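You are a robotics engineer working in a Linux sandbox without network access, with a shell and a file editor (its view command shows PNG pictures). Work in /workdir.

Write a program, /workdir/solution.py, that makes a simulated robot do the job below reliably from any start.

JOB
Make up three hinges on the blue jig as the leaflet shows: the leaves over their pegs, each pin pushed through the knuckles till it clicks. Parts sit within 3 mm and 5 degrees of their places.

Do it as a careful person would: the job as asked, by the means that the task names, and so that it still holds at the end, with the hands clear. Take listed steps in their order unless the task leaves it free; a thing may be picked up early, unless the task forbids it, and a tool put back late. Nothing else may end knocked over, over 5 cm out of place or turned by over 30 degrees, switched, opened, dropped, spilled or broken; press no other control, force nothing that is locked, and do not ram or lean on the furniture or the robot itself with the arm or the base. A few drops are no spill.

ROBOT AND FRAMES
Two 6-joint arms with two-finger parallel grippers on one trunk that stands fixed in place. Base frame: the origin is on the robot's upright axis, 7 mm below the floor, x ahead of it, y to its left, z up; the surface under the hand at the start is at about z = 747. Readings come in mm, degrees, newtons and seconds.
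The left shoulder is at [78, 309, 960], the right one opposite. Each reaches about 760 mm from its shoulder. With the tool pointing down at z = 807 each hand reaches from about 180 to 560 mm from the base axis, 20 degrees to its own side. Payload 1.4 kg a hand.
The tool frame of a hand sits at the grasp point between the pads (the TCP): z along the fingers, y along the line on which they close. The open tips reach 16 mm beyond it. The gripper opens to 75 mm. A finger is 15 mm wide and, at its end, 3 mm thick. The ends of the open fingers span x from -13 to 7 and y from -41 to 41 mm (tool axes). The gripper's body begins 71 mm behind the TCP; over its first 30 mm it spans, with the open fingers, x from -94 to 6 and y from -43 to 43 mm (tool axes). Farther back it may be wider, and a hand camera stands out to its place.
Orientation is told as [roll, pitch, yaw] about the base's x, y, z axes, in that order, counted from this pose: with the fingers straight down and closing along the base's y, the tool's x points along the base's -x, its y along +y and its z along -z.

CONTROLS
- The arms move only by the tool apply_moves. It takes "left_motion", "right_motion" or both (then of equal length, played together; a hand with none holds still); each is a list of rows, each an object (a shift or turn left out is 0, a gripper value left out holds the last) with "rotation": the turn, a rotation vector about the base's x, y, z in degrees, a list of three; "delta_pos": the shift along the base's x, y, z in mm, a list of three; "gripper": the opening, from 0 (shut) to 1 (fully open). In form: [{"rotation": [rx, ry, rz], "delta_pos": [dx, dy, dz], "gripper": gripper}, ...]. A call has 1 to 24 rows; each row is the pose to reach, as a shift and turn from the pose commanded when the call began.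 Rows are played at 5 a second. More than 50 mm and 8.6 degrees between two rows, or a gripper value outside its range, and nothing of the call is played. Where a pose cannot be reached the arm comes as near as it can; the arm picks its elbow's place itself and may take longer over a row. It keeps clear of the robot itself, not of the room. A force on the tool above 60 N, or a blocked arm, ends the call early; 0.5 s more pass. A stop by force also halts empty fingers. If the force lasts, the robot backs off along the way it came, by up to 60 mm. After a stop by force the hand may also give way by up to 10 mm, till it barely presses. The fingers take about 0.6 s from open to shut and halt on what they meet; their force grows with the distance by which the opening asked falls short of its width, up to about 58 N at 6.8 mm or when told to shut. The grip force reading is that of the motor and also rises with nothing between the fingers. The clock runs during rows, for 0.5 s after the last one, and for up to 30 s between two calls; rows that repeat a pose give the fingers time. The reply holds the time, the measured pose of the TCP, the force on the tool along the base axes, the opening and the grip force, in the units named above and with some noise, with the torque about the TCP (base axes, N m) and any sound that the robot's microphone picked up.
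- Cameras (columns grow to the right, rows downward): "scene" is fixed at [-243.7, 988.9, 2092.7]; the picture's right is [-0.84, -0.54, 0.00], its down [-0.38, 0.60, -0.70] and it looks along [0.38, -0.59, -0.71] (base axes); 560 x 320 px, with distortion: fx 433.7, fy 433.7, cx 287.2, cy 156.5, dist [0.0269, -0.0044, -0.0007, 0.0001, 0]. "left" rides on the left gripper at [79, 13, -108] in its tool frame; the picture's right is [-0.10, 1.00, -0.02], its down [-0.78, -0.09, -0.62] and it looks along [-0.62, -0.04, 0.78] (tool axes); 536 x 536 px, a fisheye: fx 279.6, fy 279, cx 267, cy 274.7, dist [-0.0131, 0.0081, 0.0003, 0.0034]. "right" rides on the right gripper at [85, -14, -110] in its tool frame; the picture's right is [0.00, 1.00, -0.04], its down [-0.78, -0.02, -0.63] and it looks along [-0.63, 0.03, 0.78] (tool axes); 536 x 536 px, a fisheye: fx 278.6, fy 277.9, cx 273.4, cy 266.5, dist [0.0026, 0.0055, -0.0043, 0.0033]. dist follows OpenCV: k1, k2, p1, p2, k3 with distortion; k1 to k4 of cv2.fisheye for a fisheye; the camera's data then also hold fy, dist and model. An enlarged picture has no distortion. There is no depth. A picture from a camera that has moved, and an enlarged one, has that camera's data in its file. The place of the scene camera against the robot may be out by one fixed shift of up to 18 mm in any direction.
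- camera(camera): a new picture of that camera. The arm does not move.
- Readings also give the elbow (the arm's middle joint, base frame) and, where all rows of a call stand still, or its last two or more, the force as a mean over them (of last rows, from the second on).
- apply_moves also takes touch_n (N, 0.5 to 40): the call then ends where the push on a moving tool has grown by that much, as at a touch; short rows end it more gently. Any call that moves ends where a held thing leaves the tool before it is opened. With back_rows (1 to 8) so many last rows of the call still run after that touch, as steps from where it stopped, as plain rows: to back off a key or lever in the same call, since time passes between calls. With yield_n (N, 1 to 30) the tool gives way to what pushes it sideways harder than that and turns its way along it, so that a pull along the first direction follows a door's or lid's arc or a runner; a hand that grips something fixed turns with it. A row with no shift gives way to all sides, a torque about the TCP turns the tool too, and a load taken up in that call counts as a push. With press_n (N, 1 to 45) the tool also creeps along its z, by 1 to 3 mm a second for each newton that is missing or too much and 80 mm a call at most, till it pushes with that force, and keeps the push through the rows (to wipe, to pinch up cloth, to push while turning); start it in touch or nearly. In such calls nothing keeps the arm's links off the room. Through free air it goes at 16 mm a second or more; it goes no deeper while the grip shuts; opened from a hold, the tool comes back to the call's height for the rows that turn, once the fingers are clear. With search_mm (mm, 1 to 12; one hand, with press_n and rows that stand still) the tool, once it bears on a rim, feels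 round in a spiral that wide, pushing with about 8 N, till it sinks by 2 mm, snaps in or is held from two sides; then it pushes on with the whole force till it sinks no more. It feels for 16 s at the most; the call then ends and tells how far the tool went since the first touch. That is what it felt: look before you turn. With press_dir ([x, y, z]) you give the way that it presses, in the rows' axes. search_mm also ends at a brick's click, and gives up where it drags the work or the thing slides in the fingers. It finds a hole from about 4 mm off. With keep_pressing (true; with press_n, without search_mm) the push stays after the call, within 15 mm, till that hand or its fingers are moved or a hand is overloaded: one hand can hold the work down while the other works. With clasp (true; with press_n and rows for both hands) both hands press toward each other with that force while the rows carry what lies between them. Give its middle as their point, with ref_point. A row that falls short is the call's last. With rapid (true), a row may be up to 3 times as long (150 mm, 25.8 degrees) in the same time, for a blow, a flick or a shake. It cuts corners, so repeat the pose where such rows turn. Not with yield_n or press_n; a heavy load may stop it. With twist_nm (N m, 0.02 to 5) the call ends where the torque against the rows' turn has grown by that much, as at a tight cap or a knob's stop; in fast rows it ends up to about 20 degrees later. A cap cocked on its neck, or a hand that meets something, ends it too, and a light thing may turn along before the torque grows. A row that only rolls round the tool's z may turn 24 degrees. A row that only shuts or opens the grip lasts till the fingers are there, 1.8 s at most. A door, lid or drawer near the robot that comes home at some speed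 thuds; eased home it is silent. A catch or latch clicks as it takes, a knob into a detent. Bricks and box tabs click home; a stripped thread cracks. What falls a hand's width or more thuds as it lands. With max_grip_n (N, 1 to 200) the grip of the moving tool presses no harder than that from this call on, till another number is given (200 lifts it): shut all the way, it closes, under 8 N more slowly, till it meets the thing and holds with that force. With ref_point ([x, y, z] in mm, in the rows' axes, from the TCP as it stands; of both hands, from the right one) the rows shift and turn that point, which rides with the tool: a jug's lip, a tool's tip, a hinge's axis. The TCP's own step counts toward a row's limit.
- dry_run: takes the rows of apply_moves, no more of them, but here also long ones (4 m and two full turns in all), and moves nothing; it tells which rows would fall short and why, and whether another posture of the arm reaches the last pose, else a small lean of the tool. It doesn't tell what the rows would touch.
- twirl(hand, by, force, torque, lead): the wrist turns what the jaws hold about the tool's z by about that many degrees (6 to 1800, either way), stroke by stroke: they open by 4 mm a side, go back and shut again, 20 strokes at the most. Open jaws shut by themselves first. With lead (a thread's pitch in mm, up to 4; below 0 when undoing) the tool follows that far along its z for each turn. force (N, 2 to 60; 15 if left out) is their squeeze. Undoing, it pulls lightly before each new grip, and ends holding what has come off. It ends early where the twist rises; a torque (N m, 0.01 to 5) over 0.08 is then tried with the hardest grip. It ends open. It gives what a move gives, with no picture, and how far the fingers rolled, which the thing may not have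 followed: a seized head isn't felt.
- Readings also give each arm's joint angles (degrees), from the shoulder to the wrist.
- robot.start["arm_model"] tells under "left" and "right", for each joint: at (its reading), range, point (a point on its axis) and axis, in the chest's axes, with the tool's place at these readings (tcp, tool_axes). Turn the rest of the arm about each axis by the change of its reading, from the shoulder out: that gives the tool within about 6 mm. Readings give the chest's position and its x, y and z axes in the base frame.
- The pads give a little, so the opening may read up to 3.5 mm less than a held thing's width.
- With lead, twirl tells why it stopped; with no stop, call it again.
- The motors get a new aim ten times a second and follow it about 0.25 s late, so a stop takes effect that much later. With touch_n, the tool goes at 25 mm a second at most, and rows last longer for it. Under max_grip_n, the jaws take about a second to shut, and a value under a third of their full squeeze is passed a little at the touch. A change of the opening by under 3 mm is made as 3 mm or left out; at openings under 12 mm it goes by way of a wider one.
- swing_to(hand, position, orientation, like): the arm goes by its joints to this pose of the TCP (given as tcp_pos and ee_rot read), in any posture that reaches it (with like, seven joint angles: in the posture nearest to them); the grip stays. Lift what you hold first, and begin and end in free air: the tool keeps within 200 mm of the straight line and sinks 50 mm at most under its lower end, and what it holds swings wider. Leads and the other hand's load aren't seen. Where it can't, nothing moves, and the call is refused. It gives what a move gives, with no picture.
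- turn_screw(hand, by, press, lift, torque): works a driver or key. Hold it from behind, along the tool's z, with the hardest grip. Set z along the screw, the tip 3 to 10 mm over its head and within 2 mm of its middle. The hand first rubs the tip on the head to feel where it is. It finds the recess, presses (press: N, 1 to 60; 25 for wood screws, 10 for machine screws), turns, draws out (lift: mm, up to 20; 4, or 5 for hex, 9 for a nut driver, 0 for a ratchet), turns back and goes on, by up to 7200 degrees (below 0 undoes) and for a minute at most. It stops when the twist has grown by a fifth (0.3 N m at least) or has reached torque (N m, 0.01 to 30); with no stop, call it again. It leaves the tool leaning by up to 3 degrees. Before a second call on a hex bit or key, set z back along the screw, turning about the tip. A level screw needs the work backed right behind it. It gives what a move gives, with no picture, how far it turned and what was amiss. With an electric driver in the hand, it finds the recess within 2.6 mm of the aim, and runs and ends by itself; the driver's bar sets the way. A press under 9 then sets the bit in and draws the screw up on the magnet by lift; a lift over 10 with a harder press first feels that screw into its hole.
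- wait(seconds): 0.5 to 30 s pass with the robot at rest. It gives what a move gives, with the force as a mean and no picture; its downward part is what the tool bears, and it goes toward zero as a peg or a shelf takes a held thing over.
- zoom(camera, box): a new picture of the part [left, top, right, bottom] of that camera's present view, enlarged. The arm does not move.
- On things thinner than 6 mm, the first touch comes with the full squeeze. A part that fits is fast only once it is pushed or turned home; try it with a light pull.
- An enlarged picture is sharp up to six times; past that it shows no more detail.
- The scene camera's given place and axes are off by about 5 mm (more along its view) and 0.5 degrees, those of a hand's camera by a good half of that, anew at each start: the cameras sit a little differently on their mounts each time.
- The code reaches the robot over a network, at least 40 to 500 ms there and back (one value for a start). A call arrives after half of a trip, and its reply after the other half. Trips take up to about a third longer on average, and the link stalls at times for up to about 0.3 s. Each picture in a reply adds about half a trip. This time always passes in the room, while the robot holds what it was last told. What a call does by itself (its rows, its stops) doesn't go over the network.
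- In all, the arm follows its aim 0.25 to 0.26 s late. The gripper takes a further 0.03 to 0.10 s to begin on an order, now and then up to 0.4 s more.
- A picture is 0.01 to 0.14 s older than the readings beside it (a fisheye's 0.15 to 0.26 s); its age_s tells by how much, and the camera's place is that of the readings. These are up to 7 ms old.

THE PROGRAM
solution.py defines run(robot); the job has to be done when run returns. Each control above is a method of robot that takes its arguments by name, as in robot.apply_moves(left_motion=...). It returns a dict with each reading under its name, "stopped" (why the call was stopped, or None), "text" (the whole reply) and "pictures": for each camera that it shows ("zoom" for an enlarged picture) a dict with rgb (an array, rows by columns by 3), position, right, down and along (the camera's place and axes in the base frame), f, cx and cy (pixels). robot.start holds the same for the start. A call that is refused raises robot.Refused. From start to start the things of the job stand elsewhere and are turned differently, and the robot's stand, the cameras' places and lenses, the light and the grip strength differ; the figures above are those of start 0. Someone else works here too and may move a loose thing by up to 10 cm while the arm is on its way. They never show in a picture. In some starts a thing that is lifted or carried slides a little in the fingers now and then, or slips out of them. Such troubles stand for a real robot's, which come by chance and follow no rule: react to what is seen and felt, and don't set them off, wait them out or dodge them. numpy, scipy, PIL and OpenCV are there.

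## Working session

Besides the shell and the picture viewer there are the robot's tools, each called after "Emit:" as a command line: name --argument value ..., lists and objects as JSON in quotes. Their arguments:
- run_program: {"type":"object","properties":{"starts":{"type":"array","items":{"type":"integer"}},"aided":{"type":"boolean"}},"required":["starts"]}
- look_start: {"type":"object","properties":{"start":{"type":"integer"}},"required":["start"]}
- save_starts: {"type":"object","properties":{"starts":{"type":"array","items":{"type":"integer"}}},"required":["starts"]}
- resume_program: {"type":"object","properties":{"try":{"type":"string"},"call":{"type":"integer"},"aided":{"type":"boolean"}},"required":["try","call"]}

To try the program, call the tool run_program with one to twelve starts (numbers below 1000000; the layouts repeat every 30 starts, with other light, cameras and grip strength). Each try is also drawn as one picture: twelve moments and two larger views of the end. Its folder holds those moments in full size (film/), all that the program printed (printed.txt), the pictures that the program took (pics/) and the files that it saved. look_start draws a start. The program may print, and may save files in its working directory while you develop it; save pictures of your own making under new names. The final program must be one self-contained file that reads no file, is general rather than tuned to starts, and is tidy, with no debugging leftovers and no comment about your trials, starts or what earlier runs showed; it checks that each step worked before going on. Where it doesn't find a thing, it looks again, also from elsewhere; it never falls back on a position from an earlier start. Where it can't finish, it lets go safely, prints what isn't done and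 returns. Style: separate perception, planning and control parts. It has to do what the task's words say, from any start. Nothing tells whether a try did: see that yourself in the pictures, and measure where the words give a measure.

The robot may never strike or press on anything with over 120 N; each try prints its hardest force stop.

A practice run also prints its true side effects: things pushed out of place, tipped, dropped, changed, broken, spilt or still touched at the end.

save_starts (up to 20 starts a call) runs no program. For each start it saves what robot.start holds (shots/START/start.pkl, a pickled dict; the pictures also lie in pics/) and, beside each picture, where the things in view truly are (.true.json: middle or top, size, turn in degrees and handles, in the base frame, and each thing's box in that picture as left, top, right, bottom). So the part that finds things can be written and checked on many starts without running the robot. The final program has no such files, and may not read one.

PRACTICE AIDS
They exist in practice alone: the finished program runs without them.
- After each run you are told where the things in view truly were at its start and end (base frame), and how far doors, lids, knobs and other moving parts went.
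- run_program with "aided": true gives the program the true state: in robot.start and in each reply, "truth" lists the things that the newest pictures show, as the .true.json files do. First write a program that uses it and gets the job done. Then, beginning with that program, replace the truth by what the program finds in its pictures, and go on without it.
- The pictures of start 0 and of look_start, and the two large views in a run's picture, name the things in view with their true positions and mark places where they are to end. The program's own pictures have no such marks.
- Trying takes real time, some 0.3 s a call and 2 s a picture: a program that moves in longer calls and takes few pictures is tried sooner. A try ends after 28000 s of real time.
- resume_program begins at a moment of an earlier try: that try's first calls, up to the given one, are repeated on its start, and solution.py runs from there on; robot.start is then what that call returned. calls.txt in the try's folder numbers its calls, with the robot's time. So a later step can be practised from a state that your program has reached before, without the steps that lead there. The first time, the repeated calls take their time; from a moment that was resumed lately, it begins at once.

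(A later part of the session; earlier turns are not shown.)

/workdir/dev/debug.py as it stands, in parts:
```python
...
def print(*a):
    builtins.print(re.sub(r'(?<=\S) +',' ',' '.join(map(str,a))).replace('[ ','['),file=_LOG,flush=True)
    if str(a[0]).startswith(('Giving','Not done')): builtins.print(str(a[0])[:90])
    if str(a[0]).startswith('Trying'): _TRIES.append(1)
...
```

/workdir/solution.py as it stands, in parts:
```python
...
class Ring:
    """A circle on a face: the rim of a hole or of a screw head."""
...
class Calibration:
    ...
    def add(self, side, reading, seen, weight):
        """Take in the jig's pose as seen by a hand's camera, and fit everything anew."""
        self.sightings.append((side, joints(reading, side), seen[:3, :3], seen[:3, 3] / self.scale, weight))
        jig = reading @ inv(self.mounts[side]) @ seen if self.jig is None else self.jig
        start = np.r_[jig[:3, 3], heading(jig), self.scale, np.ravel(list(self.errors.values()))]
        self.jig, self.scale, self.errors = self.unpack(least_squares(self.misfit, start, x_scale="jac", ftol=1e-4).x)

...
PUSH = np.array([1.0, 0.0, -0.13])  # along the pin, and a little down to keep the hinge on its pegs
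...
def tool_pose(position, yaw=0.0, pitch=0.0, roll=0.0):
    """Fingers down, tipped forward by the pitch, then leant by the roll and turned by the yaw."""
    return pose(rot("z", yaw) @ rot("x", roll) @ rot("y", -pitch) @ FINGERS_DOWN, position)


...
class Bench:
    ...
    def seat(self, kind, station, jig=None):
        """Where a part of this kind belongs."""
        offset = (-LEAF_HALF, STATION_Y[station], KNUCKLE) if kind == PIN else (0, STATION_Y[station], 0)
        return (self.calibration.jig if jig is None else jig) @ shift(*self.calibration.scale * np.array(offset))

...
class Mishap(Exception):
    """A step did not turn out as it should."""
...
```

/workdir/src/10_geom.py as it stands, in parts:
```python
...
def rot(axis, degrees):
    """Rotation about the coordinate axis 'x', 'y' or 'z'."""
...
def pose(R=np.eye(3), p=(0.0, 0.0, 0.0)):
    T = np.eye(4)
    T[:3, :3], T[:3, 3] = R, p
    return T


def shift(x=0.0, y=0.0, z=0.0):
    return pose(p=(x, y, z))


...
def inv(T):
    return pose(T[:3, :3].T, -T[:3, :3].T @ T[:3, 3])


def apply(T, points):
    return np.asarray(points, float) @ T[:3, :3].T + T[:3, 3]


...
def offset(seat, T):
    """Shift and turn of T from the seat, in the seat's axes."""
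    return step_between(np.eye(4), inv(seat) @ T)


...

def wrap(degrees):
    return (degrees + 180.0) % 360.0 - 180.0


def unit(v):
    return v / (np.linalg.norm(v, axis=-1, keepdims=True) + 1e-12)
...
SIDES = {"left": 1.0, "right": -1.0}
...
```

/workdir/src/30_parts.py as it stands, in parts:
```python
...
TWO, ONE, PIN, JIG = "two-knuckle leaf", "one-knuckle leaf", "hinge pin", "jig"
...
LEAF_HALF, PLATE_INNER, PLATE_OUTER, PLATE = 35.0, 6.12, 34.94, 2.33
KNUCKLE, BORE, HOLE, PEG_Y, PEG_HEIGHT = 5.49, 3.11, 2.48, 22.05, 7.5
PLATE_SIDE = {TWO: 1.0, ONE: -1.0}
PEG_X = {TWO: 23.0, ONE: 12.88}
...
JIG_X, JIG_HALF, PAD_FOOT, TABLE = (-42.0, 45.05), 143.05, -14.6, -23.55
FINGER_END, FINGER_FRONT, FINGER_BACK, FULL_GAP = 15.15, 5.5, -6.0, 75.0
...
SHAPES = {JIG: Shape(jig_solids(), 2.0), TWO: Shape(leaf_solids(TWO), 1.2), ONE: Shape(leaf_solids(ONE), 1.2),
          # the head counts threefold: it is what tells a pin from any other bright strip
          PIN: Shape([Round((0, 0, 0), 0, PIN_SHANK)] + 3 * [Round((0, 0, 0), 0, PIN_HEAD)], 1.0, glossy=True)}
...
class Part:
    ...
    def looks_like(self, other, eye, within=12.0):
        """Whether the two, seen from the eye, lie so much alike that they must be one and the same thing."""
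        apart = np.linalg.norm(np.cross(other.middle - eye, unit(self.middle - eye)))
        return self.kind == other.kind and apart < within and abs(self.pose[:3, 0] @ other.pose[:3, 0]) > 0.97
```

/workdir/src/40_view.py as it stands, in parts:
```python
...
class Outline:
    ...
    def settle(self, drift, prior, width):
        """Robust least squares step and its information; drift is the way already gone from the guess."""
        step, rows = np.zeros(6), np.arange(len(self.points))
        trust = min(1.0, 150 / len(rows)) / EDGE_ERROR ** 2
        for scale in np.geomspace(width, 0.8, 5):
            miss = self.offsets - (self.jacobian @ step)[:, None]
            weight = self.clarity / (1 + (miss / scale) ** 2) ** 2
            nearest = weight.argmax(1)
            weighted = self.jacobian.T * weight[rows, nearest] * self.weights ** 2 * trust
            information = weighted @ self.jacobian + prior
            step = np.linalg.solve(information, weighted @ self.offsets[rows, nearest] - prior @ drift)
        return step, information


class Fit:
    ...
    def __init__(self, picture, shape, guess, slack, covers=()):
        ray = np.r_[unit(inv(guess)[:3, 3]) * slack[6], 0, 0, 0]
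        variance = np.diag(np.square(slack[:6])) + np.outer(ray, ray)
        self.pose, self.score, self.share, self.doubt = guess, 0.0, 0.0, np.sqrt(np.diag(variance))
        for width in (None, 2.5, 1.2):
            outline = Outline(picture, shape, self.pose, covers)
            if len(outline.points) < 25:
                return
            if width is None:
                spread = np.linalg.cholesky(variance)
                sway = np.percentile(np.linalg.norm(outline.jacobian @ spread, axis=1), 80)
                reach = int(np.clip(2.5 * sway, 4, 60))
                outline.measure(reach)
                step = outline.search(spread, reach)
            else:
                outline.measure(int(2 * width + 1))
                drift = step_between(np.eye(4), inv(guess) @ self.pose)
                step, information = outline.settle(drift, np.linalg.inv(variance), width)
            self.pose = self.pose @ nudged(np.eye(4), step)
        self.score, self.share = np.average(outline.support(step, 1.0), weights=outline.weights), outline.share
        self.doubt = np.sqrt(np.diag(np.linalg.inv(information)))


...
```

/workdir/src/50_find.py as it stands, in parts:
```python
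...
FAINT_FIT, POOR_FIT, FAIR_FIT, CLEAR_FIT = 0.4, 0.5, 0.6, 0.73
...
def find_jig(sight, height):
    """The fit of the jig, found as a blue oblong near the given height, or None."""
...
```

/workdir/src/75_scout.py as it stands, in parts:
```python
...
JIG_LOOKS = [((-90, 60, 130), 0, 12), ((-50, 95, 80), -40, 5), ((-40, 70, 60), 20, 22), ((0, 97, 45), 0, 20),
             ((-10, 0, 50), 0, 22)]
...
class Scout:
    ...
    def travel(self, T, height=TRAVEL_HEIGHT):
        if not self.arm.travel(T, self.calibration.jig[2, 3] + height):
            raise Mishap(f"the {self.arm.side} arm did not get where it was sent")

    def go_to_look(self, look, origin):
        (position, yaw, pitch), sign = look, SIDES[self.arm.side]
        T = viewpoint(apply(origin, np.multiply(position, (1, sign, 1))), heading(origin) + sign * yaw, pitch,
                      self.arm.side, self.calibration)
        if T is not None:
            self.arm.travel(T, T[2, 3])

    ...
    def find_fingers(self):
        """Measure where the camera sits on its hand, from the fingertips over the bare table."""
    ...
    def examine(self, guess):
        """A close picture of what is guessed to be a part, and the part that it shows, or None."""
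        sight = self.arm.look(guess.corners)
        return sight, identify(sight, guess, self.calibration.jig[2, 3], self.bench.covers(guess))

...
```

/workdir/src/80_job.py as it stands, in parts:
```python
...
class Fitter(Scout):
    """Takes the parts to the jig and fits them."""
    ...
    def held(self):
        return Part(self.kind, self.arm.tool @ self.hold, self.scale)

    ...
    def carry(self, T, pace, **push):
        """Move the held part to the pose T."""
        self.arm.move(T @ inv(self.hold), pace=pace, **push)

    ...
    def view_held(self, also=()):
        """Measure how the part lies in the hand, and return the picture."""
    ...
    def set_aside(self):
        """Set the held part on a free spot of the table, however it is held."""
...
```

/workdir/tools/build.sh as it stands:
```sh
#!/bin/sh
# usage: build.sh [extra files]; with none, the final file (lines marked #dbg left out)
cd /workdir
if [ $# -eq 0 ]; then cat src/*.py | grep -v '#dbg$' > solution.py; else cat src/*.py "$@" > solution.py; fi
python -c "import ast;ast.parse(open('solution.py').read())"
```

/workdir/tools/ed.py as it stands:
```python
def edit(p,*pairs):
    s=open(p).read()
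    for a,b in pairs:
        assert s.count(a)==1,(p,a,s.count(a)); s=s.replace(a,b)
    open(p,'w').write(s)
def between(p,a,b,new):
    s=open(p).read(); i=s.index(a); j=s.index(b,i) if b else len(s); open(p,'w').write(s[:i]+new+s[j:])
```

```bash
cd /workdir && cat src/75_scout.py
```

```text
# ======================================================================================
# Control: getting about and looking round
# ======================================================================================

TABLE_GUESS = 750.0
FARTHEST = 150.0  # behind the jig's middle: what is seen beyond is print on the leaflet
TRAVEL_HEIGHT = 55.0  # of an empty hand's grasp point above the pads

# Looks are (position, yaw, pitch) of the left hand, mirrored for the right: the first in the
# base frame, the others about the jig or about the place where something went missing.
FIRST_LOOKS = [((450, 150, 930), 0, 25), ((420, 0, 950), -15, 20), ((400, 280, 980), 0, 20)]
JIG_LOOKS = [((-90, 60, 130), 0, 12), ((-50, 95, 80), -40, 5), ((-40, 70, 60), 20, 22), ((0, 97, 45), 0, 20),
             ((-10, 0, 50), 0, 22)]
PART_LOOKS = [((10, 310, 100), 0, 15), ((-80, 280, 70), 0, 12)]
FURTHER_LOOKS = [((x, y, 90), 0, 10) for y in (220, 380, 60, 500) for x in (30, -70, -170)]
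NEAR_LOOKS = [((0, 0, 100), 0, 12), ((-40, 40, 75), -20, 10), ((25, -30, 80), 15, 15)]


class Scout:
    """Moves the hands about, one at a time, and keeps the bench up to date with what they see."""

    def __init__(self, robot):
        self.bench = Bench()
        self.calibration = self.bench.calibration
        self.arms = {side: Arm(robot, side, self.calibration) for side in SIDES}
        self.arm, self.random = self.arms["left"], np.random.default_rng(0)

    @property
    def scale(self):
        return self.calibration.scale

    def park(self, side):
        arm, home = self.arms[side], tool_pose((250, 480 * SIDES[side], 960))
        if np.linalg.norm(arm.tool[:3, 3] - home[:3, 3]) > 70:
            arm.travel(home, min(900, arm.tool[2, 3] + 70))

    def use(self, side):
        """Work with the open hand of that side from now on, with the other one out of its way."""
        for other in SIDES.keys() - {side}:
            self.park(other)
        self.arm = self.arms[side]
        self.arm.opening = FULL_GAP

    def sides(self):
        """Both sides, the one in use first."""
        return sorted(SIDES, key=lambda side: side != self.arm.side)

    def travel(self, T, height=TRAVEL_HEIGHT):
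        if not self.arm.travel(T, self.calibration.jig[2, 3] + height):
            raise Mishap(f"the {self.arm.side} arm did not get where it was sent")

    def go_to_look(self, look, origin):
        (position, yaw, pitch), sign = look, SIDES[self.arm.side]
        T = viewpoint(apply(origin, np.multiply(position, (1, sign, 1))), heading(origin) + sign * yaw, pitch,
                      self.arm.side, self.calibration)
        if T is not None:
            self.arm.travel(T, T[2, 3])

    def discover_jig(self):
        for look, side in itertools.product(FIRST_LOOKS, SIDES):
            self.use(side)
            self.go_to_look(look, np.eye(4))
            sight = self.arm.look()
            fit = find_jig(sight, TABLE_GUESS)
            if fit:
                self.calibration.add(side, self.arm.reading, inv(sight.camera) @ fit.pose, 0.15)
                return
        raise Mishap("the jig is not to be seen")

    def find_fingers(self):
        """Measure where the camera sits on its hand, from the fingertips over the bare table."""
        arm, fits = self.arm, []
        for y in (95, 20, 170):
            self.go_to_look(((-190, y, 110), 0, 0), self.calibration.jig)
            sight = arm.look(apply(arm.tool, [(0, -40, 8), (0, 40, 8)]))
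            fits.append(Fit(sight.picture, hand_shape(FULL_GAP), arm.mount, (3, 2, 4, 0.2, 0.2, 0.2, 0)))
            if fits[-1].score > CLEAR_FIT:
                break
        self.calibration.mounts[arm.side] = max(fits, key=lambda fit: fit.score).pose

    def calibrate(self):
        """Learn the arm's errors by looking at the jig from several postures."""
        self.find_fingers()
        near_half = list(itertools.product(JIG_X, SIDES[self.arm.side] * np.array([-30, JIG_HALF]), [PAD_FOOT]))
        for look in JIG_LOOKS:
            jig = self.calibration.jig
            self.go_to_look(look, jig)
            sight = self.arm.look()
            fits = [sight.fit(SHAPES[JIG], jig, (5, 6, 4, 1.5, 1.5, 1.5, 2), rounds=3),
                    find_jig(sight, jig[2, 3] + PAD_FOOT)]
            jig = max(filter(None, fits), key=lambda fit: fit.score).pose
            sight = self.arm.look(apply(jig, self.scale * np.array(near_half)))
            fit = sight.fit(SHAPES[JIG], jig, (1, 1, 1, 0.7, 1.5, 0.5, 2), rounds=3)
            if fit.score > FAIR_FIT:
                self.calibration.add(self.arm.side, self.arm.reading, inv(sight.camera) @ fit.pose, 1.0)

    def examine(self, guess):
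        """A close picture of what is guessed to be a part, and the part that it shows, or None."""
        sight = self.arm.look(guess.corners)
        return sight, identify(sight, guess, self.calibration.jig[2, 3], self.bench.covers(guess))

    def scan(self):
        """Look for the missing parts from here, and have a closer look at each that is new."""
        bench, sight, jig = self.bench, self.arm.look(), self.calibration.jig
        for pins, height in [(False, -11), (True, -11)] + [(False, 6)] * bool(bench.racks):
            kinds = (PIN,) if pins else (TWO, ONE)
            if not bench.missing(*kinds):
                continue
            new = (guess for guess in spot_parts(sight, np.r_[self.arm.tool[:2, 3], jig[2, 3] + height], 170, pins)
                   if bench.missing(*kinds) and not bench.knows(guess, sight.eye)
                   and offset(jig, guess.centre)[0] < FARTHEST)
            for guess in itertools.islice(new, 5):
                close, part = self.examine(guess)
                if (part and bench.missing(part.kind) and not bench.knows(part, sight.eye)
                        and (pins or shows_holes(close, part))):
                    bench.note(part, sight.eye)

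    def search(self, kinds, everywhere):
        """Look where things were last seen, then farther afield, till no part of these kinds is missing."""
        looks = []
        for look, place in itertools.product(NEAR_LOOKS, reversed(self.bench.leads)):
            nearer = min(SIDES, key=lambda side: np.linalg.norm(place - shoulder(side)) - 60 * (side == self.arm.side))
            looks.append((nearer, look, shift(*place[:2], self.calibration.jig[2, 3])))
        for group in [PART_LOOKS] + [FURTHER_LOOKS] * everywhere:
            looks += [(side, look, self.calibration.jig) for side in self.sides() for look in group]
        for side, look, origin in looks:
            if not self.bench.missing(*kinds):
                break
            self.use(side)
            self.go_to_look(look, origin @ shift(*self.random.uniform(-8, 8, 3)))  # never twice the same view
            self.scan()
        if not self.bench.missing(*STEPS):
            self.bench.leads.clear()

    def survey(self):
        self.discover_jig()
        for side in self.sides():
            self.use(side)
            self.calibrate()
        self.search(STEPS, everywhere=True)
        self.bench.racks = [part.middle for part in self.bench.loose]

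    def locate_jig(self, sight, guess, slack, covers=()):
        """The jig's pose as this camera sees it from here, or None."""
        for widening in (1, 2.5):
            fit = sight.fit(self.bench.jig_shape(), guess, widening * np.array(slack), covers, rounds=3)
            if fit.score > FAIR_FIT:
                break
        return fit.pose if fit.score > FAINT_FIT else None

    def round_station(self, station, jig, half_width=40):
        """Points that frame a station."""
        corners = [(x, y, z) for x, z in ((-48, TABLE), (35, 12)) for y in (-half_width, half_width)]
        return apply(self.bench.seat(TWO, station, jig), self.scale * np.array(corners))
```

```bash
cd /workdir && cat src/80_job.py; cat dev/debug.py dev/inject.py
```

```text
# ======================================================================================
# Control: the job
# ======================================================================================

MOST_SECONDS, MOST_MISHAPS, MOST_DEAD_ENDS = 6000, 30, 4
MOST_DRIVES = 4  # fresh grasps on a pin that sticks
CLEARANCE = 22.0  # of a carried part above the pads
PAD_GIVE = 1.3  # by so much the gap reads less than the width of what is held

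# Shifts of the aim, try by try.  The soft wrist slides a blocked leaf outward and a blocked pin downward,
# so it is better to err toward the robot with a leaf, and upward with a pin.
LEAF_NUDGES = [(-0.3, 0), (-1.0, 0), (-0.5, 0), (0.4, 0), (-0.6, 0.7), (-0.6, -0.7), (-1.7, 0), (1.1, 0)]
PIN_NUDGES = [(0, 0.8), (0, 2.2), (0, 0.3), (1, 1.5), (-1, 1.5), (0, 3.4), (0, -1), (0, -2)]


class Fitter(Scout):
    """Takes the parts to the jig and fits them."""

    def __init__(self, robot):
        super().__init__(robot)
        self.routes = {}
        self.drives, self.withstood = dict.fromkeys(STATION_Y, 0), dict.fromkeys(STATION_Y, 0.0)
        self.clicks, self.dead_ends = set(), 0
        self.kind, self.hold = None, None  # the kind of part in hand, and its pose in the tool's frame

    @property
    def held(self):
        return Part(self.kind, self.arm.tool @ self.hold, self.scale)

    def driving_grasps(self):
        return [DrivingGrasp(side, pitch, roll, self.scale)
                for side in SIDES for pitch in range(20, 51, 5) for roll in range(-30, 31, 15)]

    def carry(self, T, pace, **push):
        """Move the held part to the pose T."""
        self.arm.move(T @ inv(self.hold), pace=pace, **push)

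    def ferry(self, T):
        """Take the held part to the pose T, just high enough for it and the hand to pass over everything."""
        goal, load = T @ inv(self.hold), np.r_[HAND_BULK, Part(self.kind, self.hold, self.scale).corners]
        self.travel(goal, CLEARANCE - min((load @ tool[2, :3]).min() for tool in glide(self.arm.tool, goal, 30)))

    def view_held(self, also=()):
        """Measure how the part lies in the hand, and return the picture."""
        if self.arm.gap < 3:
            raise Mishap(f"the {self.kind} has slipped out of the hand")
        sight = self.arm.look(np.r_[self.held.corners, np.reshape(also, (-1, 3))])
        fits = []
        for slack in (CLOSE_SLACK[self.kind], SLIP_SLACK[self.kind]):
            fits.append(sight.fit(SHAPES[self.kind], self.held.pose, slack, rounds=3))
            if fits[-1].score > CLEAR_FIT:
                break
        fit = max(fits, key=lambda fit: fit.score)
        if fit.score < POOR_FIT:
            raise Mishap(f"the {self.kind} is not seen in the hand")
        self.hold = inv(self.arm.tool) @ fit.pose
        return sight

    def glance_at_jig(self, covers=()):
        """The jig's rough pose as seen from here."""
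        jig = self.locate_jig(self.arm.look(), self.calibration.jig, (3, 4, 3, 0.7, 0.7, 0.7, 0), covers)
        return self.calibration.jig if jig is None else jig

    def bring(self, T):
        """Take the held part to the pose T near the jig, and return the jig's rough pose."""
        self.ferry(T)
        return self.glance_at_jig([self.held])

    def view_jig(self, station, jig):
        """The jig's pose, from a picture that reaches past both fingers."""
        seen = self.locate_jig(self.arm.look(self.round_station(station, jig, 120)), jig, JIG_SLACK, [self.held])
        if seen is None:
            raise Mishap("the jig does not look as it should")
        return seen

    def line_up(self, station, jig):
        """Measure both the held part and the jig from here, and return the jig's pose."""
        sight = self.view_held(self.round_station(station, jig))
        jig = self.view_jig(station, jig)
        fit = sight.fit(self.bench.jig_shape(), jig, FINE_SLACK, [self.held])
        print("   fine", round(fit.score, 2), offset(self.bench.seat(self.kind, station, jig), self.bench.seat(self.kind, station, fit.pose)).round(2))  #dbg
        return fit.pose if fit.score > POOR_FIT else jig

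    # ----- taking up and laying down

    def take_hold(self, part, grasp, hinge=()):
        """From above the part, close the fingers on it.  hinge lists the leaves in which it sticks, if any."""
        arm, rise = self.arm, 0.0
        arm.opening = grasp.width + 9
        for _ in range(2):
            arm.move(lifted(part.pose @ grasp.tool, 15), pace=12)
            arm.settle(lifted(part.pose @ grasp.tool, 15), (1.5, 1.5, 2), tries=3)
            covers = hinge or self.bench.covers(part)
            fit = arm.look(part.corners).fit(SHAPES[part.kind], part.pose, CLOSE_SLACK[part.kind], covers, rounds=3)
            if fit.score < POOR_FIT:
                break
            part.pose = pose((part.pose if hinge else fit.pose)[:3, :3], fit.pose[:3, 3])
            T = lifted(part.pose @ grasp.tool, rise)
            arm.move(T, pace=5)
            arm.settle(T, (1.5, 1.5, 0.6), tries=4)
            print("   at", round(fit.score, 2), step_between(T, arm.tool).round(1))  #dbg
            arm.grip(0.0)
            excess = arm.gap + PAD_GIVE - grasp.width
            if abs(excess) < 1.8:
                self.kind, self.hold = part.kind, inv(arm.tool) @ part.pose
                return
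            print("   excess", round(excess, 1))  #dbg
            rise = 1.2 if excess > 0 else -1.0
            arm.grip(max(arm.gap, grasp.width) + 9)
        grasp.failures += 1
        self.bench.snags.append(part.pose @ grasp.tool)
        raise Mishap(f"the fingers do not get hold of the {part.kind}")

    def pick(self, part, grasp):
        self.use(grasp.side)
        self.bench.loose.remove(part)
        self.travel(shift(z=HOVER) @ part.pose @ grasp.tool)
        sight, seen = self.examine(part)
        if not seen or not seen.looks_like(part, sight.eye, 15) or np.linalg.norm(offset(part.pose, seen.pose)[3:]) > 15:
            self.bench.mirages.append(part)
            self.bench.snags.append(part.pose @ grasp.tool)
            raise Mishap(f"the {part.kind} does not lie as it was seen")
        self.take_hold(seen, grasp)
        self.arm.move(shift(z=25) @ self.arm.tool, pace=8)
        self.view_held()
        self.bench.snags.clear()

    def let_go(self):
        self.hold = None
        self.arm.grip(min(FULL_GAP, max(self.arm.gap, 8) + 9))
        self.arm.move(lifted(self.arm.tool, HOVER - 10), pace=10)

    def lay_down(self, T):
        """Lay the held part on the table, at the pose T."""
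        self.ferry(shift(z=15) @ T)
        self.view_held()
        self.bench.loose.append(self.lower(T))

    def set_aside(self):
        """Set the held part on a free spot of the table, however it is held."""
        arm = self.arm
        _, T = landing(Part(self.kind, self.hold, self.scale), arm.side, arm.tool, self.bench)
        if T is not None: print("   aside", tool_values(arm.tool).round(), tool_values(T).round(), round(tilt(T @ self.hold)))  #dbg
        if T is None:
            self.let_go()
            return
        self.ferry(shift(z=12) @ T @ self.hold)
        self.bench.leads.append(self.lower(T @ self.hold).middle)

    def lower(self, T):
        """Lower the held part till it rests near T, let go of it and return it."""
        for height in range(3, -14, -2):
            self.carry(shift(z=height) @ T, 4)
            if self.held.pose[2, 3] - T[2, 3] - height > 3.5:
                break
        part = self.held
        self.let_go()
        return part

    # ----- the leaves

    def place_leaf(self, station):
        """Put the held leaf over its pegs."""
        clear = (2 * KNUCKLE if self.kind == ONE else PEG_HEIGHT) * self.scale
        jig = self.bring(shift(z=21) @ self.bench.seat(self.kind, station))
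        for nudge in LEAF_NUDGES:
            self.carry(shift(z=clear + 5) @ self.bench.seat(self.kind, station, jig), 8)
            jig = self.line_up(station, jig)
            seat = self.bench.seat(self.kind, station, jig)
            self.arm.settle(seat @ shift(*nudge, clear + 1.5) @ inv(self.hold), (0.5, 0.5, 1.0))
            self.carry(seat @ shift(*nudge, clear - 5), 2)
            if offset(seat, self.held.pose)[2] < clear - 1.5:
                self.carry(seat @ shift(z=0.5), 2)
                if offset(seat, self.held.pose)[2] < PEG_HEIGHT * self.scale - 2:
                    self.let_go()
                    self.inspect_leaf(self.kind, station, jig)
                    return
        raise Mishap(f"the {self.kind} does not go over its pegs")

    # ----- the pins

    def place_pin(self, station):
        before = shift(-PIN_LENGTH * self.scale - 14)
        jig = self.bring(shift(z=25) @ self.bench.seat(PIN, station) @ before)
        try:
            jig = self.feed_pin(station, jig)
        except Mishap:
            self.carry(self.bench.seat(PIN, station, jig) @ before, 6)
            raise
        self.push_pin(station, jig)

    def feed_pin(self, station, jig):
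        """Feed the tip of the held pin into the first knuckle, and return the jig's pose as seen from there."""
        length = PIN_LENGTH * self.scale
        for nudge in PIN_NUDGES:
            self.carry(self.bench.seat(PIN, station, jig) @ shift(-length - 10), 6)
            jig = self.line_up(station, jig)
            seat = self.bench.seat(PIN, station, jig)
            self.arm.settle(seat @ shift(-length - 4, *nudge) @ inv(self.hold), (1.5, 0.6, 0.6),
                            point=apply(self.hold, (length, 0, 0)))
            self.carry(seat @ shift(-length + 4, *nudge), 2)
            self.carry(seat @ shift(-length + 17), 3)
            loaded = self.view_jig(station, jig)
            tip = offset(self.bench.seat(PIN, station, loaded), self.held.pose @ shift(length))
            print("   entered?", tip.round(1), offset(seat, self.held.pose @ shift(length)).round(1))  #dbg
            if tip[0] > 7 and np.hypot(*tip[1:3]) < 3.5:
                return loaded
        raise Mishap("the pin does not find the bore")

    def push_pin(self, station, jig):
        """Push the held pin along the bore with a slowly growing force, till it clicks or the arm can't push harder."""
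        arm, seat = self.arm, self.bench.seat(PIN, station, jig)
        arm.clicked, arm.trim, force, gap = False, np.zeros(6), 0.0, arm.gap
        x = offset(seat, self.held.pose)[0]
        self.bench.fitted.add((PIN, station))
        self.bench.proud[station] = -x
        try:
            for _ in range(130):
                if arm.clicked or x > 14 or arm.gap < gap - 1.5 or force > strength(arm.tool, arm.side, seat):
                    break
                self.carry(seat @ shift(x + 2), 3, force=force * seat[:3, :3] @ PUSH, point=apply(self.hold, (-6, 0, 0)))
                gone = offset(seat, self.held.pose)[0] - x
                print("   push", round(force, 1), offset(seat, self.held.pose).round(1))  #dbg
                x, force = x + gone, max(0.0, force + 0.18 * (4 - gone))
            self.carry(seat @ shift(min(0.0, x - 2 - force / 5)), 8)
        finally:
            self.withstood[station] = max(force, self.withstood[station])
            if arm.clicked:
                self.clicks.add(station)
            self.let_go()
        self.inspect_pin(station, jig)

    def drive_pin(self, station):
        """Take a stronger hold of a pin that sticks out, and push it on."""
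        seat, need = self.bench.seat(PIN, station), min(MOST_PUSH, self.withstood[station] + 10)
        grasp = min(self.driving_grasps, key=lambda grasp: grasp.cost_to_push(seat, need, self.calibration))
        grasp.failures += 1
        print("   drive", grasp.side, grasp.pitch, grasp.roll)  #dbg
        self.use(grasp.side)
        self.travel(shift(z=HOVER) @ self.bench.seated(PIN, station).pose @ grasp.tool)
        jig = self.glance_at_jig()
        self.inspect_pin(station, jig)
        if station in self.bench.proud:
            self.take_hold(self.bench.seated(PIN, station, jig), grasp, self.bench.leaves(station, jig))
            out = self.bench.seated(PIN, station, np.eye(4)).pose
            self.push_pin(station, self.held.pose @ inv(out))
        grasp.failures -= station not in self.bench.proud

    # ----- checking

    def view_station(self, kind, station, jig):
        """A picture of a station's part through the open fingers, and the jig's pose in it."""
        if self.arm.opening < FULL_GAP:
            self.arm.grip(FULL_GAP)
        expected = self.bench.seated(kind, station, jig)
        sight = self.arm.look(np.r_[self.round_station(station, jig, 55), expected.corners])
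        seen = self.locate_jig(sight, jig, JIG_SLACK, [expected])
        return sight, jig if seen is None else seen

    def inspect_leaf(self, kind, station, jig):
        """Check that a leaf is in its place at this station."""
        sight, jig = self.view_station(kind, station, jig)
        seat, mates = self.bench.seat(kind, station, jig), self.bench.leaves(station, jig)
        fit = sight.fit(SHAPES[kind], seat, SEATED_SLACK[kind], [leaf for leaf in mates if leaf.kind != kind], rounds=3)
        print("   seated?", round(fit.score, 2), offset(seat, fit.pose).round(1))  #dbg
        if fit.score < POOR_FIT or not coincide(seat, fit.pose, sight.eye, 2.0):
            self.bench.reject(kind, station)
            raise Mishap(f"the {kind} of the {station} hinge is not in its place")
        self.bench.fitted.add((kind, station))

    def inspect_pin(self, station, jig):
        """See whether the pin of this station is in its bore, and by how much it sticks out."""
        sight, jig = self.view_station(PIN, station, jig)
        seat = self.bench.seat(PIN, station, jig)
        guesses = [Part(PIN, seat @ shift(-out), self.scale) for out in range(0, 71, 7)]
        score, pin = best_match(sight, guesses, SEATED_SLACK[PIN], 2, self.bench.leaves(station, jig))
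        print("   seated?", round(score, 2), offset(seat, pin.pose).round(1))  #dbg
        self.bench.proud.pop(station, None)
        if score < FAINT_FIT or np.hypot(*offset(seat, pin.pose)[1:3]) > 4:
            self.bench.reject(PIN, station)
            raise Mishap(f"the pin of the {station} hinge is not in its bore")
        if offset(seat, pin.pose)[0] < (-3.0 if station in self.clicks else -1.5):
            self.bench.proud[station] = -offset(seat, pin.pose)[0]

    def review(self, station):
        """Go and check again what was fitted at a station."""
        seat = self.bench.seat(TWO, station)
        grasp = min(grasps_for(TWO, self.scale),
                    key=lambda grasp: grasp.cost(seat, self.calibration) + (grasp.side != self.arm.side))
        self.use(grasp.side)
        self.travel(seat @ shift(-15, 0, HOVER) @ grasp.tool)
        jig = self.glance_at_jig()
        if (PIN, station) in self.bench.fitted:
            self.inspect_pin(station, jig)
        else:
            for leaf in self.bench.leaves(station):
                self.inspect_leaf(leaf.kind, station, jig)

    def recover(self):
        """After a mishap, get the hand empty and clear of everything."""
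        if self.hold is not None and self.arm.gap > 3:
            with contextlib.suppress(Mishap):
                self.view_held()
            self.set_aside()
        elif self.hold is not None or self.arm.opening < FULL_GAP and offset(self.calibration.jig, self.arm.tool)[2] < 20:
            self.let_go()

    # ----- the steps of the leaflet

    def rescue(self):
        """Take a stranded leaf to the table, the uppermost first; False if there is none that can be taken."""
        for leaf in sorted(filter(self.bench.is_stranded, self.bench.loose), key=lambda part: -part.middle[2]):
            grasp = rescuing_grasp(leaf, self.bench)
            if grasp:
                self.pick(leaf, grasp)
                self.bench.unsettle(leaf.middle)
                self.set_aside()
                return True
        return False

    def next_leg(self, kind):
        """Move one part of this kind onward."""
        if kind not in self.routes:
            self.routes[kind] = Routes(kind, self.bench)
        leg = self.routes[kind].next_leg()
        if leg is None:
            self.dead_ends += 1
            self.bench.doubt(kind)
            return
        part, station, grasp, stop = leg
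        self.pick(part, grasp)
        if stop is not None:
            self.lay_down(stop)
        elif kind == PIN:
            self.place_pin(station)
        else:
            self.place_leaf(station)

    def advance(self):
        """Do the next thing that the job needs; False if there is none."""
        self.recover()
        bench, kind = self.bench, self.bench.step()
        sticking = [station for station in bench.proud if self.drives[station] < MOST_DRIVES]
        if bench.unchecked:
            station = min(bench.unchecked)
            bench.unchecked.remove(station)
            self.review(station)
        elif sticking:
            self.drives[sticking[0]] += 1
            self.drive_pin(sticking[0])
        elif kind and self.dead_ends < MOST_DEAD_ENDS:
            self.search([kind], everywhere=all(part.kind != kind for part in bench.loose))
            if not bench.unchecked and not self.rescue():
                self.next_leg(kind)
        else:
            return False
        return True

    def work(self):
        """Follow the leaflet, making good what goes wrong on the way."""
        mishaps = 0
        while mishaps < MOST_MISHAPS and self.arm.time < MOST_SECONDS:
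            try:
                if not self.advance():
                    return
            except Mishap as mishap:
                print(f"Trying again: {mishap}")
                mishaps += 1
                self.bench.unsettle(self.arm.tool[:3, 3])

    def withdraw(self):
        """Put down what is held and take both hands away."""
        for action in (self.recover, lambda: self.park("left"), lambda: self.park("right")):
            with contextlib.suppress(Mishap):
                action()


def run(robot):
    fitter = Fitter(robot)
    try:
        fitter.survey()
        fitter.work()
    except Mishap as mishap:
        print(f"Giving up: {mishap}")
    fitter.withdraw()
    for kind in STEPS:
        for station in fitter.bench.vacant(kind):
            print(f"Not done: the {kind} of the {station} hinge")
    for station, out in fitter.bench.proud.items():
        print(f"Not done: the pin of the {station} hinge sticks out by {out:.0f} mm")


# ---------------- development logging (not part of the final program)
import pickle, re, traceback, builtins, time as _time
np.set_printoptions(precision=2,suppress=True,linewidth=200)
_LOG=open('dev.txt','w')
def print(*a):
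    builtins.print(re.sub(r'(?<=\S) +',' ',' '.join(map(str,a))).replace('[ ','['),file=_LOG,flush=True)
    if str(a[0]).startswith(('Giving','Not done')): builtins.print(str(a[0])[:90])
    if str(a[0]).startswith('Trying'): _TRIES.append(1)
_TRIES=[]
class _Spy:
    def __init__(s,robot): s.r=robot; s.start=robot.start; s.Refused=robot.Refused; s.n=0; s.log=[]; s.t=0; s.truth=None
    def __getattr__(s,name):
        def call(**kw):
            r=getattr(s.r,name)(**kw); s.n+=1; s.t=r.get('time',s.t)
            if r.get('pictures') and r.get('truth'): s.truth=r['truth']
            odd=[l for l in r['text'].split('\n') if not re.match(r'time|(left|right)_|chest|(left|right) joints allow|stops so far',l) and (name not in('camera','zoom') or 'heard' in l)]
            if odd: print(f'      [{s.n}]',odd)
            s.log.append((s.n,name,kw,{k:v for k,v in r.items() if k not in('pictures',)})); return r
        return call
_FITS=[]; _spy=None
def _name(shape): return {id(v):k for k,v in SHAPES.items()}.get(id(shape),'jig')
_fit=Sight.fit
def _fit2(self,shape,guess,slack,others=(),rounds=2,**kw):
    f=_fit(self,shape,guess,slack,others,rounds,**kw)
    if rounds>1 and hasattr(self,'n'): _FITS.append(dict(n=self.n,name=_name(shape),guess=guess,slack=slack,pose=f.pose,score=f.score,share=f.share,doubt=f.doubt,others=[(p.kind,p.pose) for p in others]))
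    return f
Sight.fit=_fit2
_SIGHTS={}
_look=Arm.look
def _look2(self,points=None):
    v=_look(self,points); v.n=_spy.n; _SIGHTS[v.n]=dict(side=self.side,camera=v.camera,gap=self.gap,mount=self.mount,scale=v.scale,reading=self.reading,jig=self.calibration.jig,zoom=points is not None); return v
Arm.look=_look2
def _trace(cls,name,show):
    f=getattr(cls,name)
    def g(self,*a,**k):
        n=_spy.n; nf=len(_FITS); r=None; self._known=list(self.bench.loose)
        try: r=f(self,*a,**k); return r
        finally:
            try: txt=show(self,r,*a)
            except Exception as e: txt='-'
            print(f'[{n+1}-{_spy.n}] {_spy.t:.0f}s {name}',txt,' '.join(f"{x['name'][0]}{x['score']*100:.0f}" for x in _FITS[nf:][-14:]))
    setattr(cls,name,g)
def _rel(job,T): return offset(job.calibration.jig,T).round(0).astype(int)
_trace(Scout,'calibrate',lambda s,r:f'{s.arm.side} scale {s.scale:.3f} jig {s.calibration.jig[:3,3].round()} {heading(s.calibration.jig):.1f} err {s.calibration.errors[s.arm.side][:6].round(1)}')
_trace(Scout,'scan',lambda s,r,*a:s.arm.side+''.join(f' {p.kind[:3]}{_rel(s,p.pose)}' for p in s.bench.loose if p not in s._known))
_trace(Fitter,'pick',lambda s,r,p,g:f'{p.kind[:3]} {g.side} p{g.pitch} w{g.width:.0f} at {_rel(s,p.pose)} gap-width {s.arm.gap-g.width:.1f} hold {offset(np.eye(4),g.tool@s.hold).round(1) if s.hold is not None else None}')
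_trace(Fitter,'lower',lambda s,r,T:f'{_rel(s,T)} -> {_rel(s,r.pose)}')
_trace(Fitter,'place_leaf',lambda s,r,n:f'{s.kind[:3]} {n}')
_trace(Fitter,'place_pin',lambda s,r,n:f'{n}')
_trace(Fitter,'drive_pin',lambda s,r,n:f'{n}')
_trace(Fitter,'review',lambda s,r,n:f'{n}')
_run=run; _JOB=[]
_init=Fitter.__init__
def _init2(self,robot): _init(self,robot); _JOB.append(self)
Fitter.__init__=_init2
def run(robot):
    global _spy
    _spy=_Spy(robot); t=_time.process_time()
    try: _run(_spy)
    except Exception: builtins.print(traceback.format_exc()[-200:]); print(traceback.format_exc())
    finally:
        c=_JOB[0].calibration
        pickle.dump(dict(log=_spy.log,fits=_FITS,sights=_SIGHTS,truth=robot.start.get('truth'),cal=(c.errors,c.mounts,c.jig,c.scale),start={k:v for k,v in robot.start.items() if k!='pictures'}),open('log.pkl','wb')); print('cpu',round(_time.process_time()-t)); builtins.print('retries',len(_TRIES))


# ---------------- fault injection (development only)
_rng=[None]; _left={TWO:2,ONE:2,PIN:1}
_play=Arm.play
def _play2(self,commands):
    job=_JOB[0] if _JOB else None
    if _rng[0] is None: _rng[0]=np.random.default_rng(int(abs(self.lens.rgb.sum()))%100000)
    if job and job.hold is not None and self.gap>3 and len(commands)>5 and np.linalg.norm((commands[-1]-self.command)[:2,3])>60 and _left[job.kind]>0 and not job.bench.proud and _rng[0].random()<0.6:
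        _left[job.kind]-=1; k=_rng[0].integers(1,min(len(commands),22)-1); batch=commands[:k+2]
        steps=[step_between(self.command,T).tolist() for T in batch]
        rows=[{"delta_pos":s[:3],"rotation":s[3:],"gripper":0.0 if i<k else (self.gap+5)/FULL_GAP} for i,s in enumerate(steps)]
        self.note(self.call(self.robot.apply_moves,**{f"{self.side}_motion":rows})); self.command=batch[-1]
        _play(self,[self.command]*3)
        raise Mishap('INJECTED drop')
    _play(self,commands)
Arm.play=_play2
```

```bash
cd /workdir && tools/build.sh && awk 'length>120 {print FILENAME": "FNR": "length": "$0}' src/*.py | grep -v '#dbg$'; grep -n print solution.py; python - <<'E'
import ast,re,collections
s=open('solution.py').read()
t=ast.parse(s)
names=set()
for n in ast.walk(t):
    if isinstance(n,(ast.FunctionDef,ast.ClassDef)): names.add(n.name)
    if isinstance(n,ast.Name) and isinstance(n.ctx,ast.Store): names.add(n.id)
    if isinstance(n,ast.Attribute) and isinstance(n.ctx,ast.Store): names.add(n.attr)
    if isinstance(n,ast.arg): names.add(n.arg)
    if isinstance(n,ast.alias): names.add(n.asname or n.name)
for x in sorted(names):
    if len(re.findall(r'\b'+x+r'\b',s))<2: print('unused',x)
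loads=collections.Counter(n.attr for n in ast.walk(t) if isinstance(n,ast.Attribute) and isinstance(n.ctx,ast.Load))
for n in ast.walk(t):
    if isinstance(n,ast.Attribute) and isinstance(n.ctx,ast.Store) and not loads[n.attr]: print('attr never read',n.attr,n.lineno)
E
grep -n "\.doubt" solution.py; python -m pyflakes solution.py 2>&1 | head; cat tools/ed.py
```

```text
src/30_parts.py: 23: 121:     return [Ring((x, y + PLATE_SIDE[kind] * PEG_Y, z), 2, HOLE) for x in (-PEG_X[kind], PEG_X[kind]) for z in (0, PLATE)]
src/50_find.py: 8: 123: CLOSE_SLACK = {TWO: (2, 2, 1.5, 1.5, 1.5, 1.5, 4), ONE: (2, 2, 1.5, 1.5, 1.5, 1.5, 4), PIN: (2, 1.5, 1.5, 0.01, 1, 1.5, 4)}
src/65_rescue.py: 10: 123: ATTITUDES = np.array([tool_pose((0, 0, 0), 0, pitch, roll) for pitch in range(-75, 81, 5) for roll in (-15, -5, 0, 5, 15)])
src/80_job.py: 120: 121:         if not seen or not seen.looks_like(part, sight.eye, 15) or np.linalg.norm(offset(part.pose, seen.pose)[3:]) > 15:
src/80_job.py: 222: 121:                 self.carry(seat @ shift(x + 2), 3, force=force * seat[:3, :3] @ PUSH, point=apply(self.hold, (-6, 0, 0)))
src/80_job.py: 306: 122:         elif self.hold is not None or self.arm.opening < FULL_GAP and offset(self.calibration.jig, self.arm.tool)[2] < 20:
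1321:FARTHEST = 150.0  # behind the jig's middle: what is seen beyond is print on the leaflet
1830:                print(f"Trying again: {mishap}")
1847:        print(f"Giving up: {mishap}")
1851:            print(f"Not done: the {kind} of the {station} hinge")
1853:        print(f"Not done: the pin of the {station} hinge sticks out by {out:.0f} mm")
unused run
unused wrap
552:        self.pose, self.score, self.share, self.doubt = guess, 0.0, 0.0, np.sqrt(np.diag(variance))
569:        self.doubt = np.sqrt(np.diag(np.linalg.inv(information)))
1791:            self.bench.doubt(kind)
python3.13: No module named pyflakes
def edit(p,*pairs):
    s=open(p).read()
    for a,b in pairs:
        assert s.count(a)==1,(p,a,s.count(a)); s=s.replace(a,b)
    open(p,'w').write(s)
def between(p,a,b,new):
    s=open(p).read(); i=s.index(a); j=s.index(b,i) if b else len(s); open(p,'w').write(s[:i]+new+s[j:])
```

```bash
cd /workdir && grep -h calibrate runs/021_start*/dev.txt | sed 's/err \[[^]]*\]//' | cut -c1-170; grep -h "^\[" runs/021_start31/dev.txt | tail -1; for s in runs/021_start*; do grep -h "^\[" $s/dev.txt | tail -1 | cut -c1-30; done
```

```text
[3-23] 28s calibrate left scale 1.061 jig [546. -31. 771.] 12.0  j70 j70 j70 j75 j72 j72 j73 j72 j74 j69 j69 j69 j69 j69
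[26-46] 63s calibrate right scale 1.057 jig [547. -28. 772.] 12.1  j71 j72 j71 j79 j70 j70 j70 j70 j78 j70 j70 j69 j70 j73
[7-27] 54s calibrate right scale 1.016 jig [526. -79. 775.] -11.3  j69 j69 j69 j79 j71 j71 j71 j71 j80 j70 j70 j70 j70 j78
[30-50] 101s calibrate left scale 1.015 jig [515. -61. 774.] -8.7  j56 j77 j67 j79 j70 j70 j70 j27 j71 j70 j70 j70 j70 j72
[3-23] 27s calibrate left scale 1.051 jig [514. 12. 770.] 2.8  j75 j76 j75 j77 j76 j76 j76 j76 j72 j74 j74 j74 j74 j74
[26-46] 62s calibrate right scale 1.054 jig [509. 2. 769.] 1.9  j37 j63 j63 j75 j67 j67 j67 j67 j76 j65 j65 j65 j64 j67
[3-23] 32s calibrate left scale 1.040 jig [546. -29. 763.] 10.6  j63 j63 j63 j70 j67 j67 j67 j66 j71 j62 j62 j62 j62 j67
[26-46] 71s calibrate right scale 1.045 jig [553. -21. 762.] 12.2  j74 j74 j74 j81 j79 j79 j52 j39 j84 j74 j75 j74 j74 j75
[3-23] 26s calibrate left scale 1.043 jig [491. 115. 760.] 14.7  j69 j68 j69 j73 j72 j28 j72 j72 j71 j71 j71 j71 j71 j71
[26-46] 60s calibrate right scale 1.045 jig [490. 111. 760.] 14.1  j68 j68 j68 j77 j74 j74 j74 j74 j76 j68 j68 j68 j68 j69
[3-23] 27s calibrate left scale 1.053 jig [514. -21. 759.] 4.1  j72 j72 j72 j81 j75 j75 j75 j75 j75 j73 j73 j73 j73 j74
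[26-46] 63s calibrate right scale 1.054 jig [520. -14. 759.] 5.3  j70 j70 j70 j81 j73 j73 j73 j73 j75 j71 j71 j71 j71 j71
[3-23] 34s calibrate left scale 1.011 jig [493. 77. 766.] 14.3  j72 j72 j72 j78 j71 j71 j71 j72 j74 j70 j70 j70 j70 j72
[26-46] 77s calibrate right scale 1.015 jig [490. 70. 767.] 13.0  j68 j68 j68 j77 j71 j71 j71 j71 j73 j69 j69 j69 j69 j76
[4-24] 32s calibrate left scale 1.040 jig [524. -18. 776.] -5.6  j75 j75 j38 j38 j35 j75 j75 j75 j78 j72 j72 j71 j71 j75
[27-47] 69s calibrate right scale 1.040 jig [507. -42. 774.] -8.6  j69 j68 j68 j74 j69 j70 j69 j69 j74 j71 j71 j71 j71 j70
[4-24] 31s calibrate left scale 1.014 jig [486. 12. 758.] 6.7  j72 j72 j72 j76 j71 j71 j71 j71 j73 j71 j71 j71 j71 j77
[27-47] 66s calibrate right scale 1.016 jig [491. 17. 756.] 7.6  j76 j77 j76 j75 j77 j77 j77 j77 j78 j76 j76 j76 j76 j74
[7-27] 40s calibrate right scale 1.042 jig [480. -71. 758.] -8.8  j66 j66 j66 j74 j69 j69 j69 j69 j75 j68 j68 j68 j68 j67
[30-50] 75s calibrate left scale 1.043 jig [478. -68. 759.] -8.2  j72 j72 j72 j79 j76 j76 j76 j76 j77 j73 j73 j73 j73 j76
[4-24] 36s calibrate left scale 1.108 jig [447. 159. 777.] 13.9  j67 j67 j67 j72 j72 j72 j72 j72 j77 j69 j69 j69 j69 j76
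[26-46] 78s calibrate right scale 1.117 jig [454. 167. 778.] 15.3  j75 j72 j71 j72 j72 j74 j71 j30 j31 j31 j71 j71 j71 j72
[3-23] 34s calibrate left scale 1.091 jig [540. -35. 772.] 12.3  j33 j33 j33 j74 j75 j30 j30 j32 j74 j72 j73 j72 j73 j74
[26-46] 75s calibrate right scale 1.091 jig [536. -41. 771.] 11.7  j67 j67 j67 j75 j69 j69 j69 j67 j73 j67 j67 j67 j67 j67
[406-468] 666s place_pin left j59 j59 j73 h68 h68 h25 h11 h11 h14 h15 h15 h9 h9 h9
[406-468] 666s place_pin left 
[351-392] 730s place_pin left 
[452-496] 706s place_pin left 
[348-387] 577s place_pin left 
[423-461] 636s place_pin left 
[407-453] 647s place_pin left 
[409-453] 764s place_pin left 
[409-453] 601s place_pin left 
[389-426] 587s place_pin left 
[412-453] 633s place_pin left 
[350-391] 650s place_pin middl
[370-423] 671s place_pin left 
```

```bash
cd /workdir && cp -r src dev/src_021 && python - <<'E'
exec(open('tools/ed.py').read())
edit('src/10_geom.py',('''def wrap(degrees):
    return (degrees + 180.0) % 360.0 - 180.0


''',''))
edit('src/30_parts.py',('''    return [Ring((x, y + PLATE_SIDE[kind] * PEG_Y, z), 2, HOLE) for x in (-PEG_X[kind], PEG_X[kind]) for z in (0, PLATE)]''',
'''    return [Ring((sign * PEG_X[kind], y + PLATE_SIDE[kind] * PEG_Y, z), 2, HOLE)
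            for sign in (-1, 1) for z in (0, PLATE)]'''))
edit('src/40_view.py',
('''        self.pose, self.score, self.share, self.doubt = guess, 0.0, 0.0, np.sqrt(np.diag(variance))''','''        self.pose, self.score, self.share = guess, 0.0, 0.0'''),
('''        self.doubt = np.sqrt(np.diag(np.linalg.inv(information)))
''',''),
('''                step, information = outline.settle(''','''                step = outline.settle('''),
('''        return step, information
''','''        return step
'''),
('''"""Robust least squares step and its information; drift''','''"""Robust least squares step; drift'''))
edit('src/50_find.py',('''CLOSE_SLACK = {TWO: (2, 2, 1.5, 1.5, 1.5, 1.5, 4), ONE: (2, 2, 1.5, 1.5, 1.5, 1.5, 4), PIN: (2, 1.5, 1.5, 0.01, 1, 1.5, 4)}''',
'''CLOSE_SLACK = {TWO: (2, 2, 1.5, 1.5, 1.5, 1.5, 4), ONE: (2, 2, 1.5, 1.5, 1.5, 1.5, 4),
               PIN: (2, 1.5, 1.5, 0.01, 1, 1.5, 4)}'''))
edit('src/65_rescue.py',('''ATTITUDES = np.array([tool_pose((0, 0, 0), 0, pitch, roll) for pitch in range(-75, 81, 5) for roll in (-15, -5, 0, 5, 15)])''',
'''ATTITUDES = np.array([tool_pose((0, 0, 0), 0, pitch, roll)
                      for pitch in range(-75, 81, 5) for roll in (-15, -5, 0, 5, 15)])'''))
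edit('src/80_job.py',
('''        if not seen or not seen.looks_like(part, sight.eye, 15) or np.linalg.norm(offset(part.pose, seen.pose)[3:]) > 15:
''','''        if (not seen or not seen.looks_like(part, sight.eye, 15)
                or np.linalg.norm(offset(part.pose, seen.pose)[3:]) > 15):
'''),
('''                self.carry(seat @ shift(x + 2), 3, force=force * seat[:3, :3] @ PUSH, point=apply(self.hold, (-6, 0, 0)))
''','''                self.carry(seat @ shift(x + 2), 3, force=force * seat[:3, :3] @ PUSH, point=head)
'''),
('''        x = offset(seat, self.held.pose)[0]
''','''        x, head = offset(seat, self.held.pose)[0], apply(self.hold, (-6, 0, 0))
'''),
('''        if self.hold is not None and self.arm.gap > 3:
            with contextlib.suppress(Mishap):
                self.view_held()
            self.set_aside()
        elif self.hold is not None or self.arm.opening < FULL_GAP and offset(self.calibration.jig, self.arm.tool)[2] < 20:
''','''        arm = self.arm
        if self.hold is not None and arm.gap > 3:
            with contextlib.suppress(Mishap):
                self.view_held()
            self.set_aside()
        elif self.hold is not None or (arm.opening < FULL_GAP and offset(self.calibration.jig, arm.tool)[2] < 20):
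'''),
('''    except Mishap as mishap:
        print(f"Giving up: {mishap}")
''','''    except Exception as error:  # whatever it is, the hands still have to let go and get clear
        print(f"Giving up: {error}")
'''))
between('src/75_scout.py','    def calibrate(self):','    def examine(self, guess):','''    def sight_jig(self):
        """Measure the jig from here for the calibration; False if it is not seen clearly."""
        sight, jig = self.arm.look(), self.calibration.jig
        fits = [sight.fit(SHAPES[JIG], jig, (5, 6, 4, 1.5, 1.5, 1.5, 2), rounds=3),
                find_jig(sight, jig[2, 3] + PAD_FOOT)]
        jig = max(filter(None, fits), key=lambda fit: fit.score).pose
        near_half = list(itertools.product(JIG_X, SIDES[self.arm.side] * np.array([-30, JIG_HALF]), [PAD_FOOT]))
        sight = self.arm.look(apply(jig, self.scale * np.array(near_half)))
        fit = sight.fit(SHAPES[JIG], jig, (1, 1, 1, 0.7, 1.5, 0.5, 2), rounds=3)
        if fit.score > FAIR_FIT:
            self.calibration.add(self.arm.side, self.arm.reading, inv(sight.camera) @ fit.pose, 1.0)
        return fit.score > FAIR_FIT

    def calibrate(self):
        """Learn the arm's errors by looking at the jig from several postures, and from more if need be."""
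        self.find_fingers()
        sightings = 0
        for aside in (shift(), shift(-20, 15, 15), shift(10, -15, 25)):
            for look in JIG_LOOKS:
                self.go_to_look(look, self.calibration.jig @ aside)
                sightings += self.sight_jig()
            if sightings >= ENOUGH_SIGHTINGS:
                return
        if not sightings:
            raise Mishap(f"the {self.arm.side} camera does not show the jig clearly")

''')
edit('src/75_scout.py',
('''TRAVEL_HEIGHT = 55.0  # of an empty hand's grasp point above the pads
''','''TRAVEL_HEIGHT = 55.0  # of an empty hand's grasp point above the pads
ENOUGH_SIGHTINGS = 4  # of the jig, to know an arm's errors
'''),
('''        if T is not None:
            self.arm.travel(T, T[2, 3])
''','''        if T is not None:
            with contextlib.suppress(Mishap):  # a look from wherever the hand has got to is still of use
                self.arm.travel(T, T[2, 3])
'''))
edit('dev/debug.py',('doubt=f.doubt,',''))
open('dev/inject_move.py','w').write('''

# ---------------- development only: falsify remembered places, as if someone had moved things
_mv={'rng':None,'left':{TWO:1,ONE:1,PIN:1}}
_next_leg=Fitter.next_leg
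def _next_leg2(self,kind):
    if _mv['rng'] is None: _mv['rng']=np.random.default_rng(int(abs(self.arm.lens.rgb.sum()))%100000)
    rng=_mv['rng']; parts=[p for p in self.bench.loose if p.kind==kind]
    if _mv['left'][kind] and parts and (rng.random()<0.5 or len(parts)==1):
        _mv['left'][kind]-=1
        some=parts if rng.random()<0.5 else [parts[rng.integers(len(parts))]]
        c=np.mean([p.middle for p in some],0); a=rng.uniform(0,2*np.pi); d=rng.uniform(15,100)
        M=shift(*c+d*np.array([np.cos(a),np.sin(a),0]))@pose(rot('z',rng.uniform(-20,20)))@shift(*-c)
        for p in some: p.pose=M@p.pose
        print('INJECTED move',kind,len(some),round(d),round(np.degrees(a)))
    _next_leg(self,kind)
Fitter.next_leg=_next_leg2
''')
E
tools/build.sh && awk 'length>120' solution.py; tools/build.sh dev/debug.py dev/inject_move.py; python -c "
import os; os.chdir('/tmp'); import sys; sys.path.insert(0,'/workdir'); import solution"
```

```text
(no output)
```

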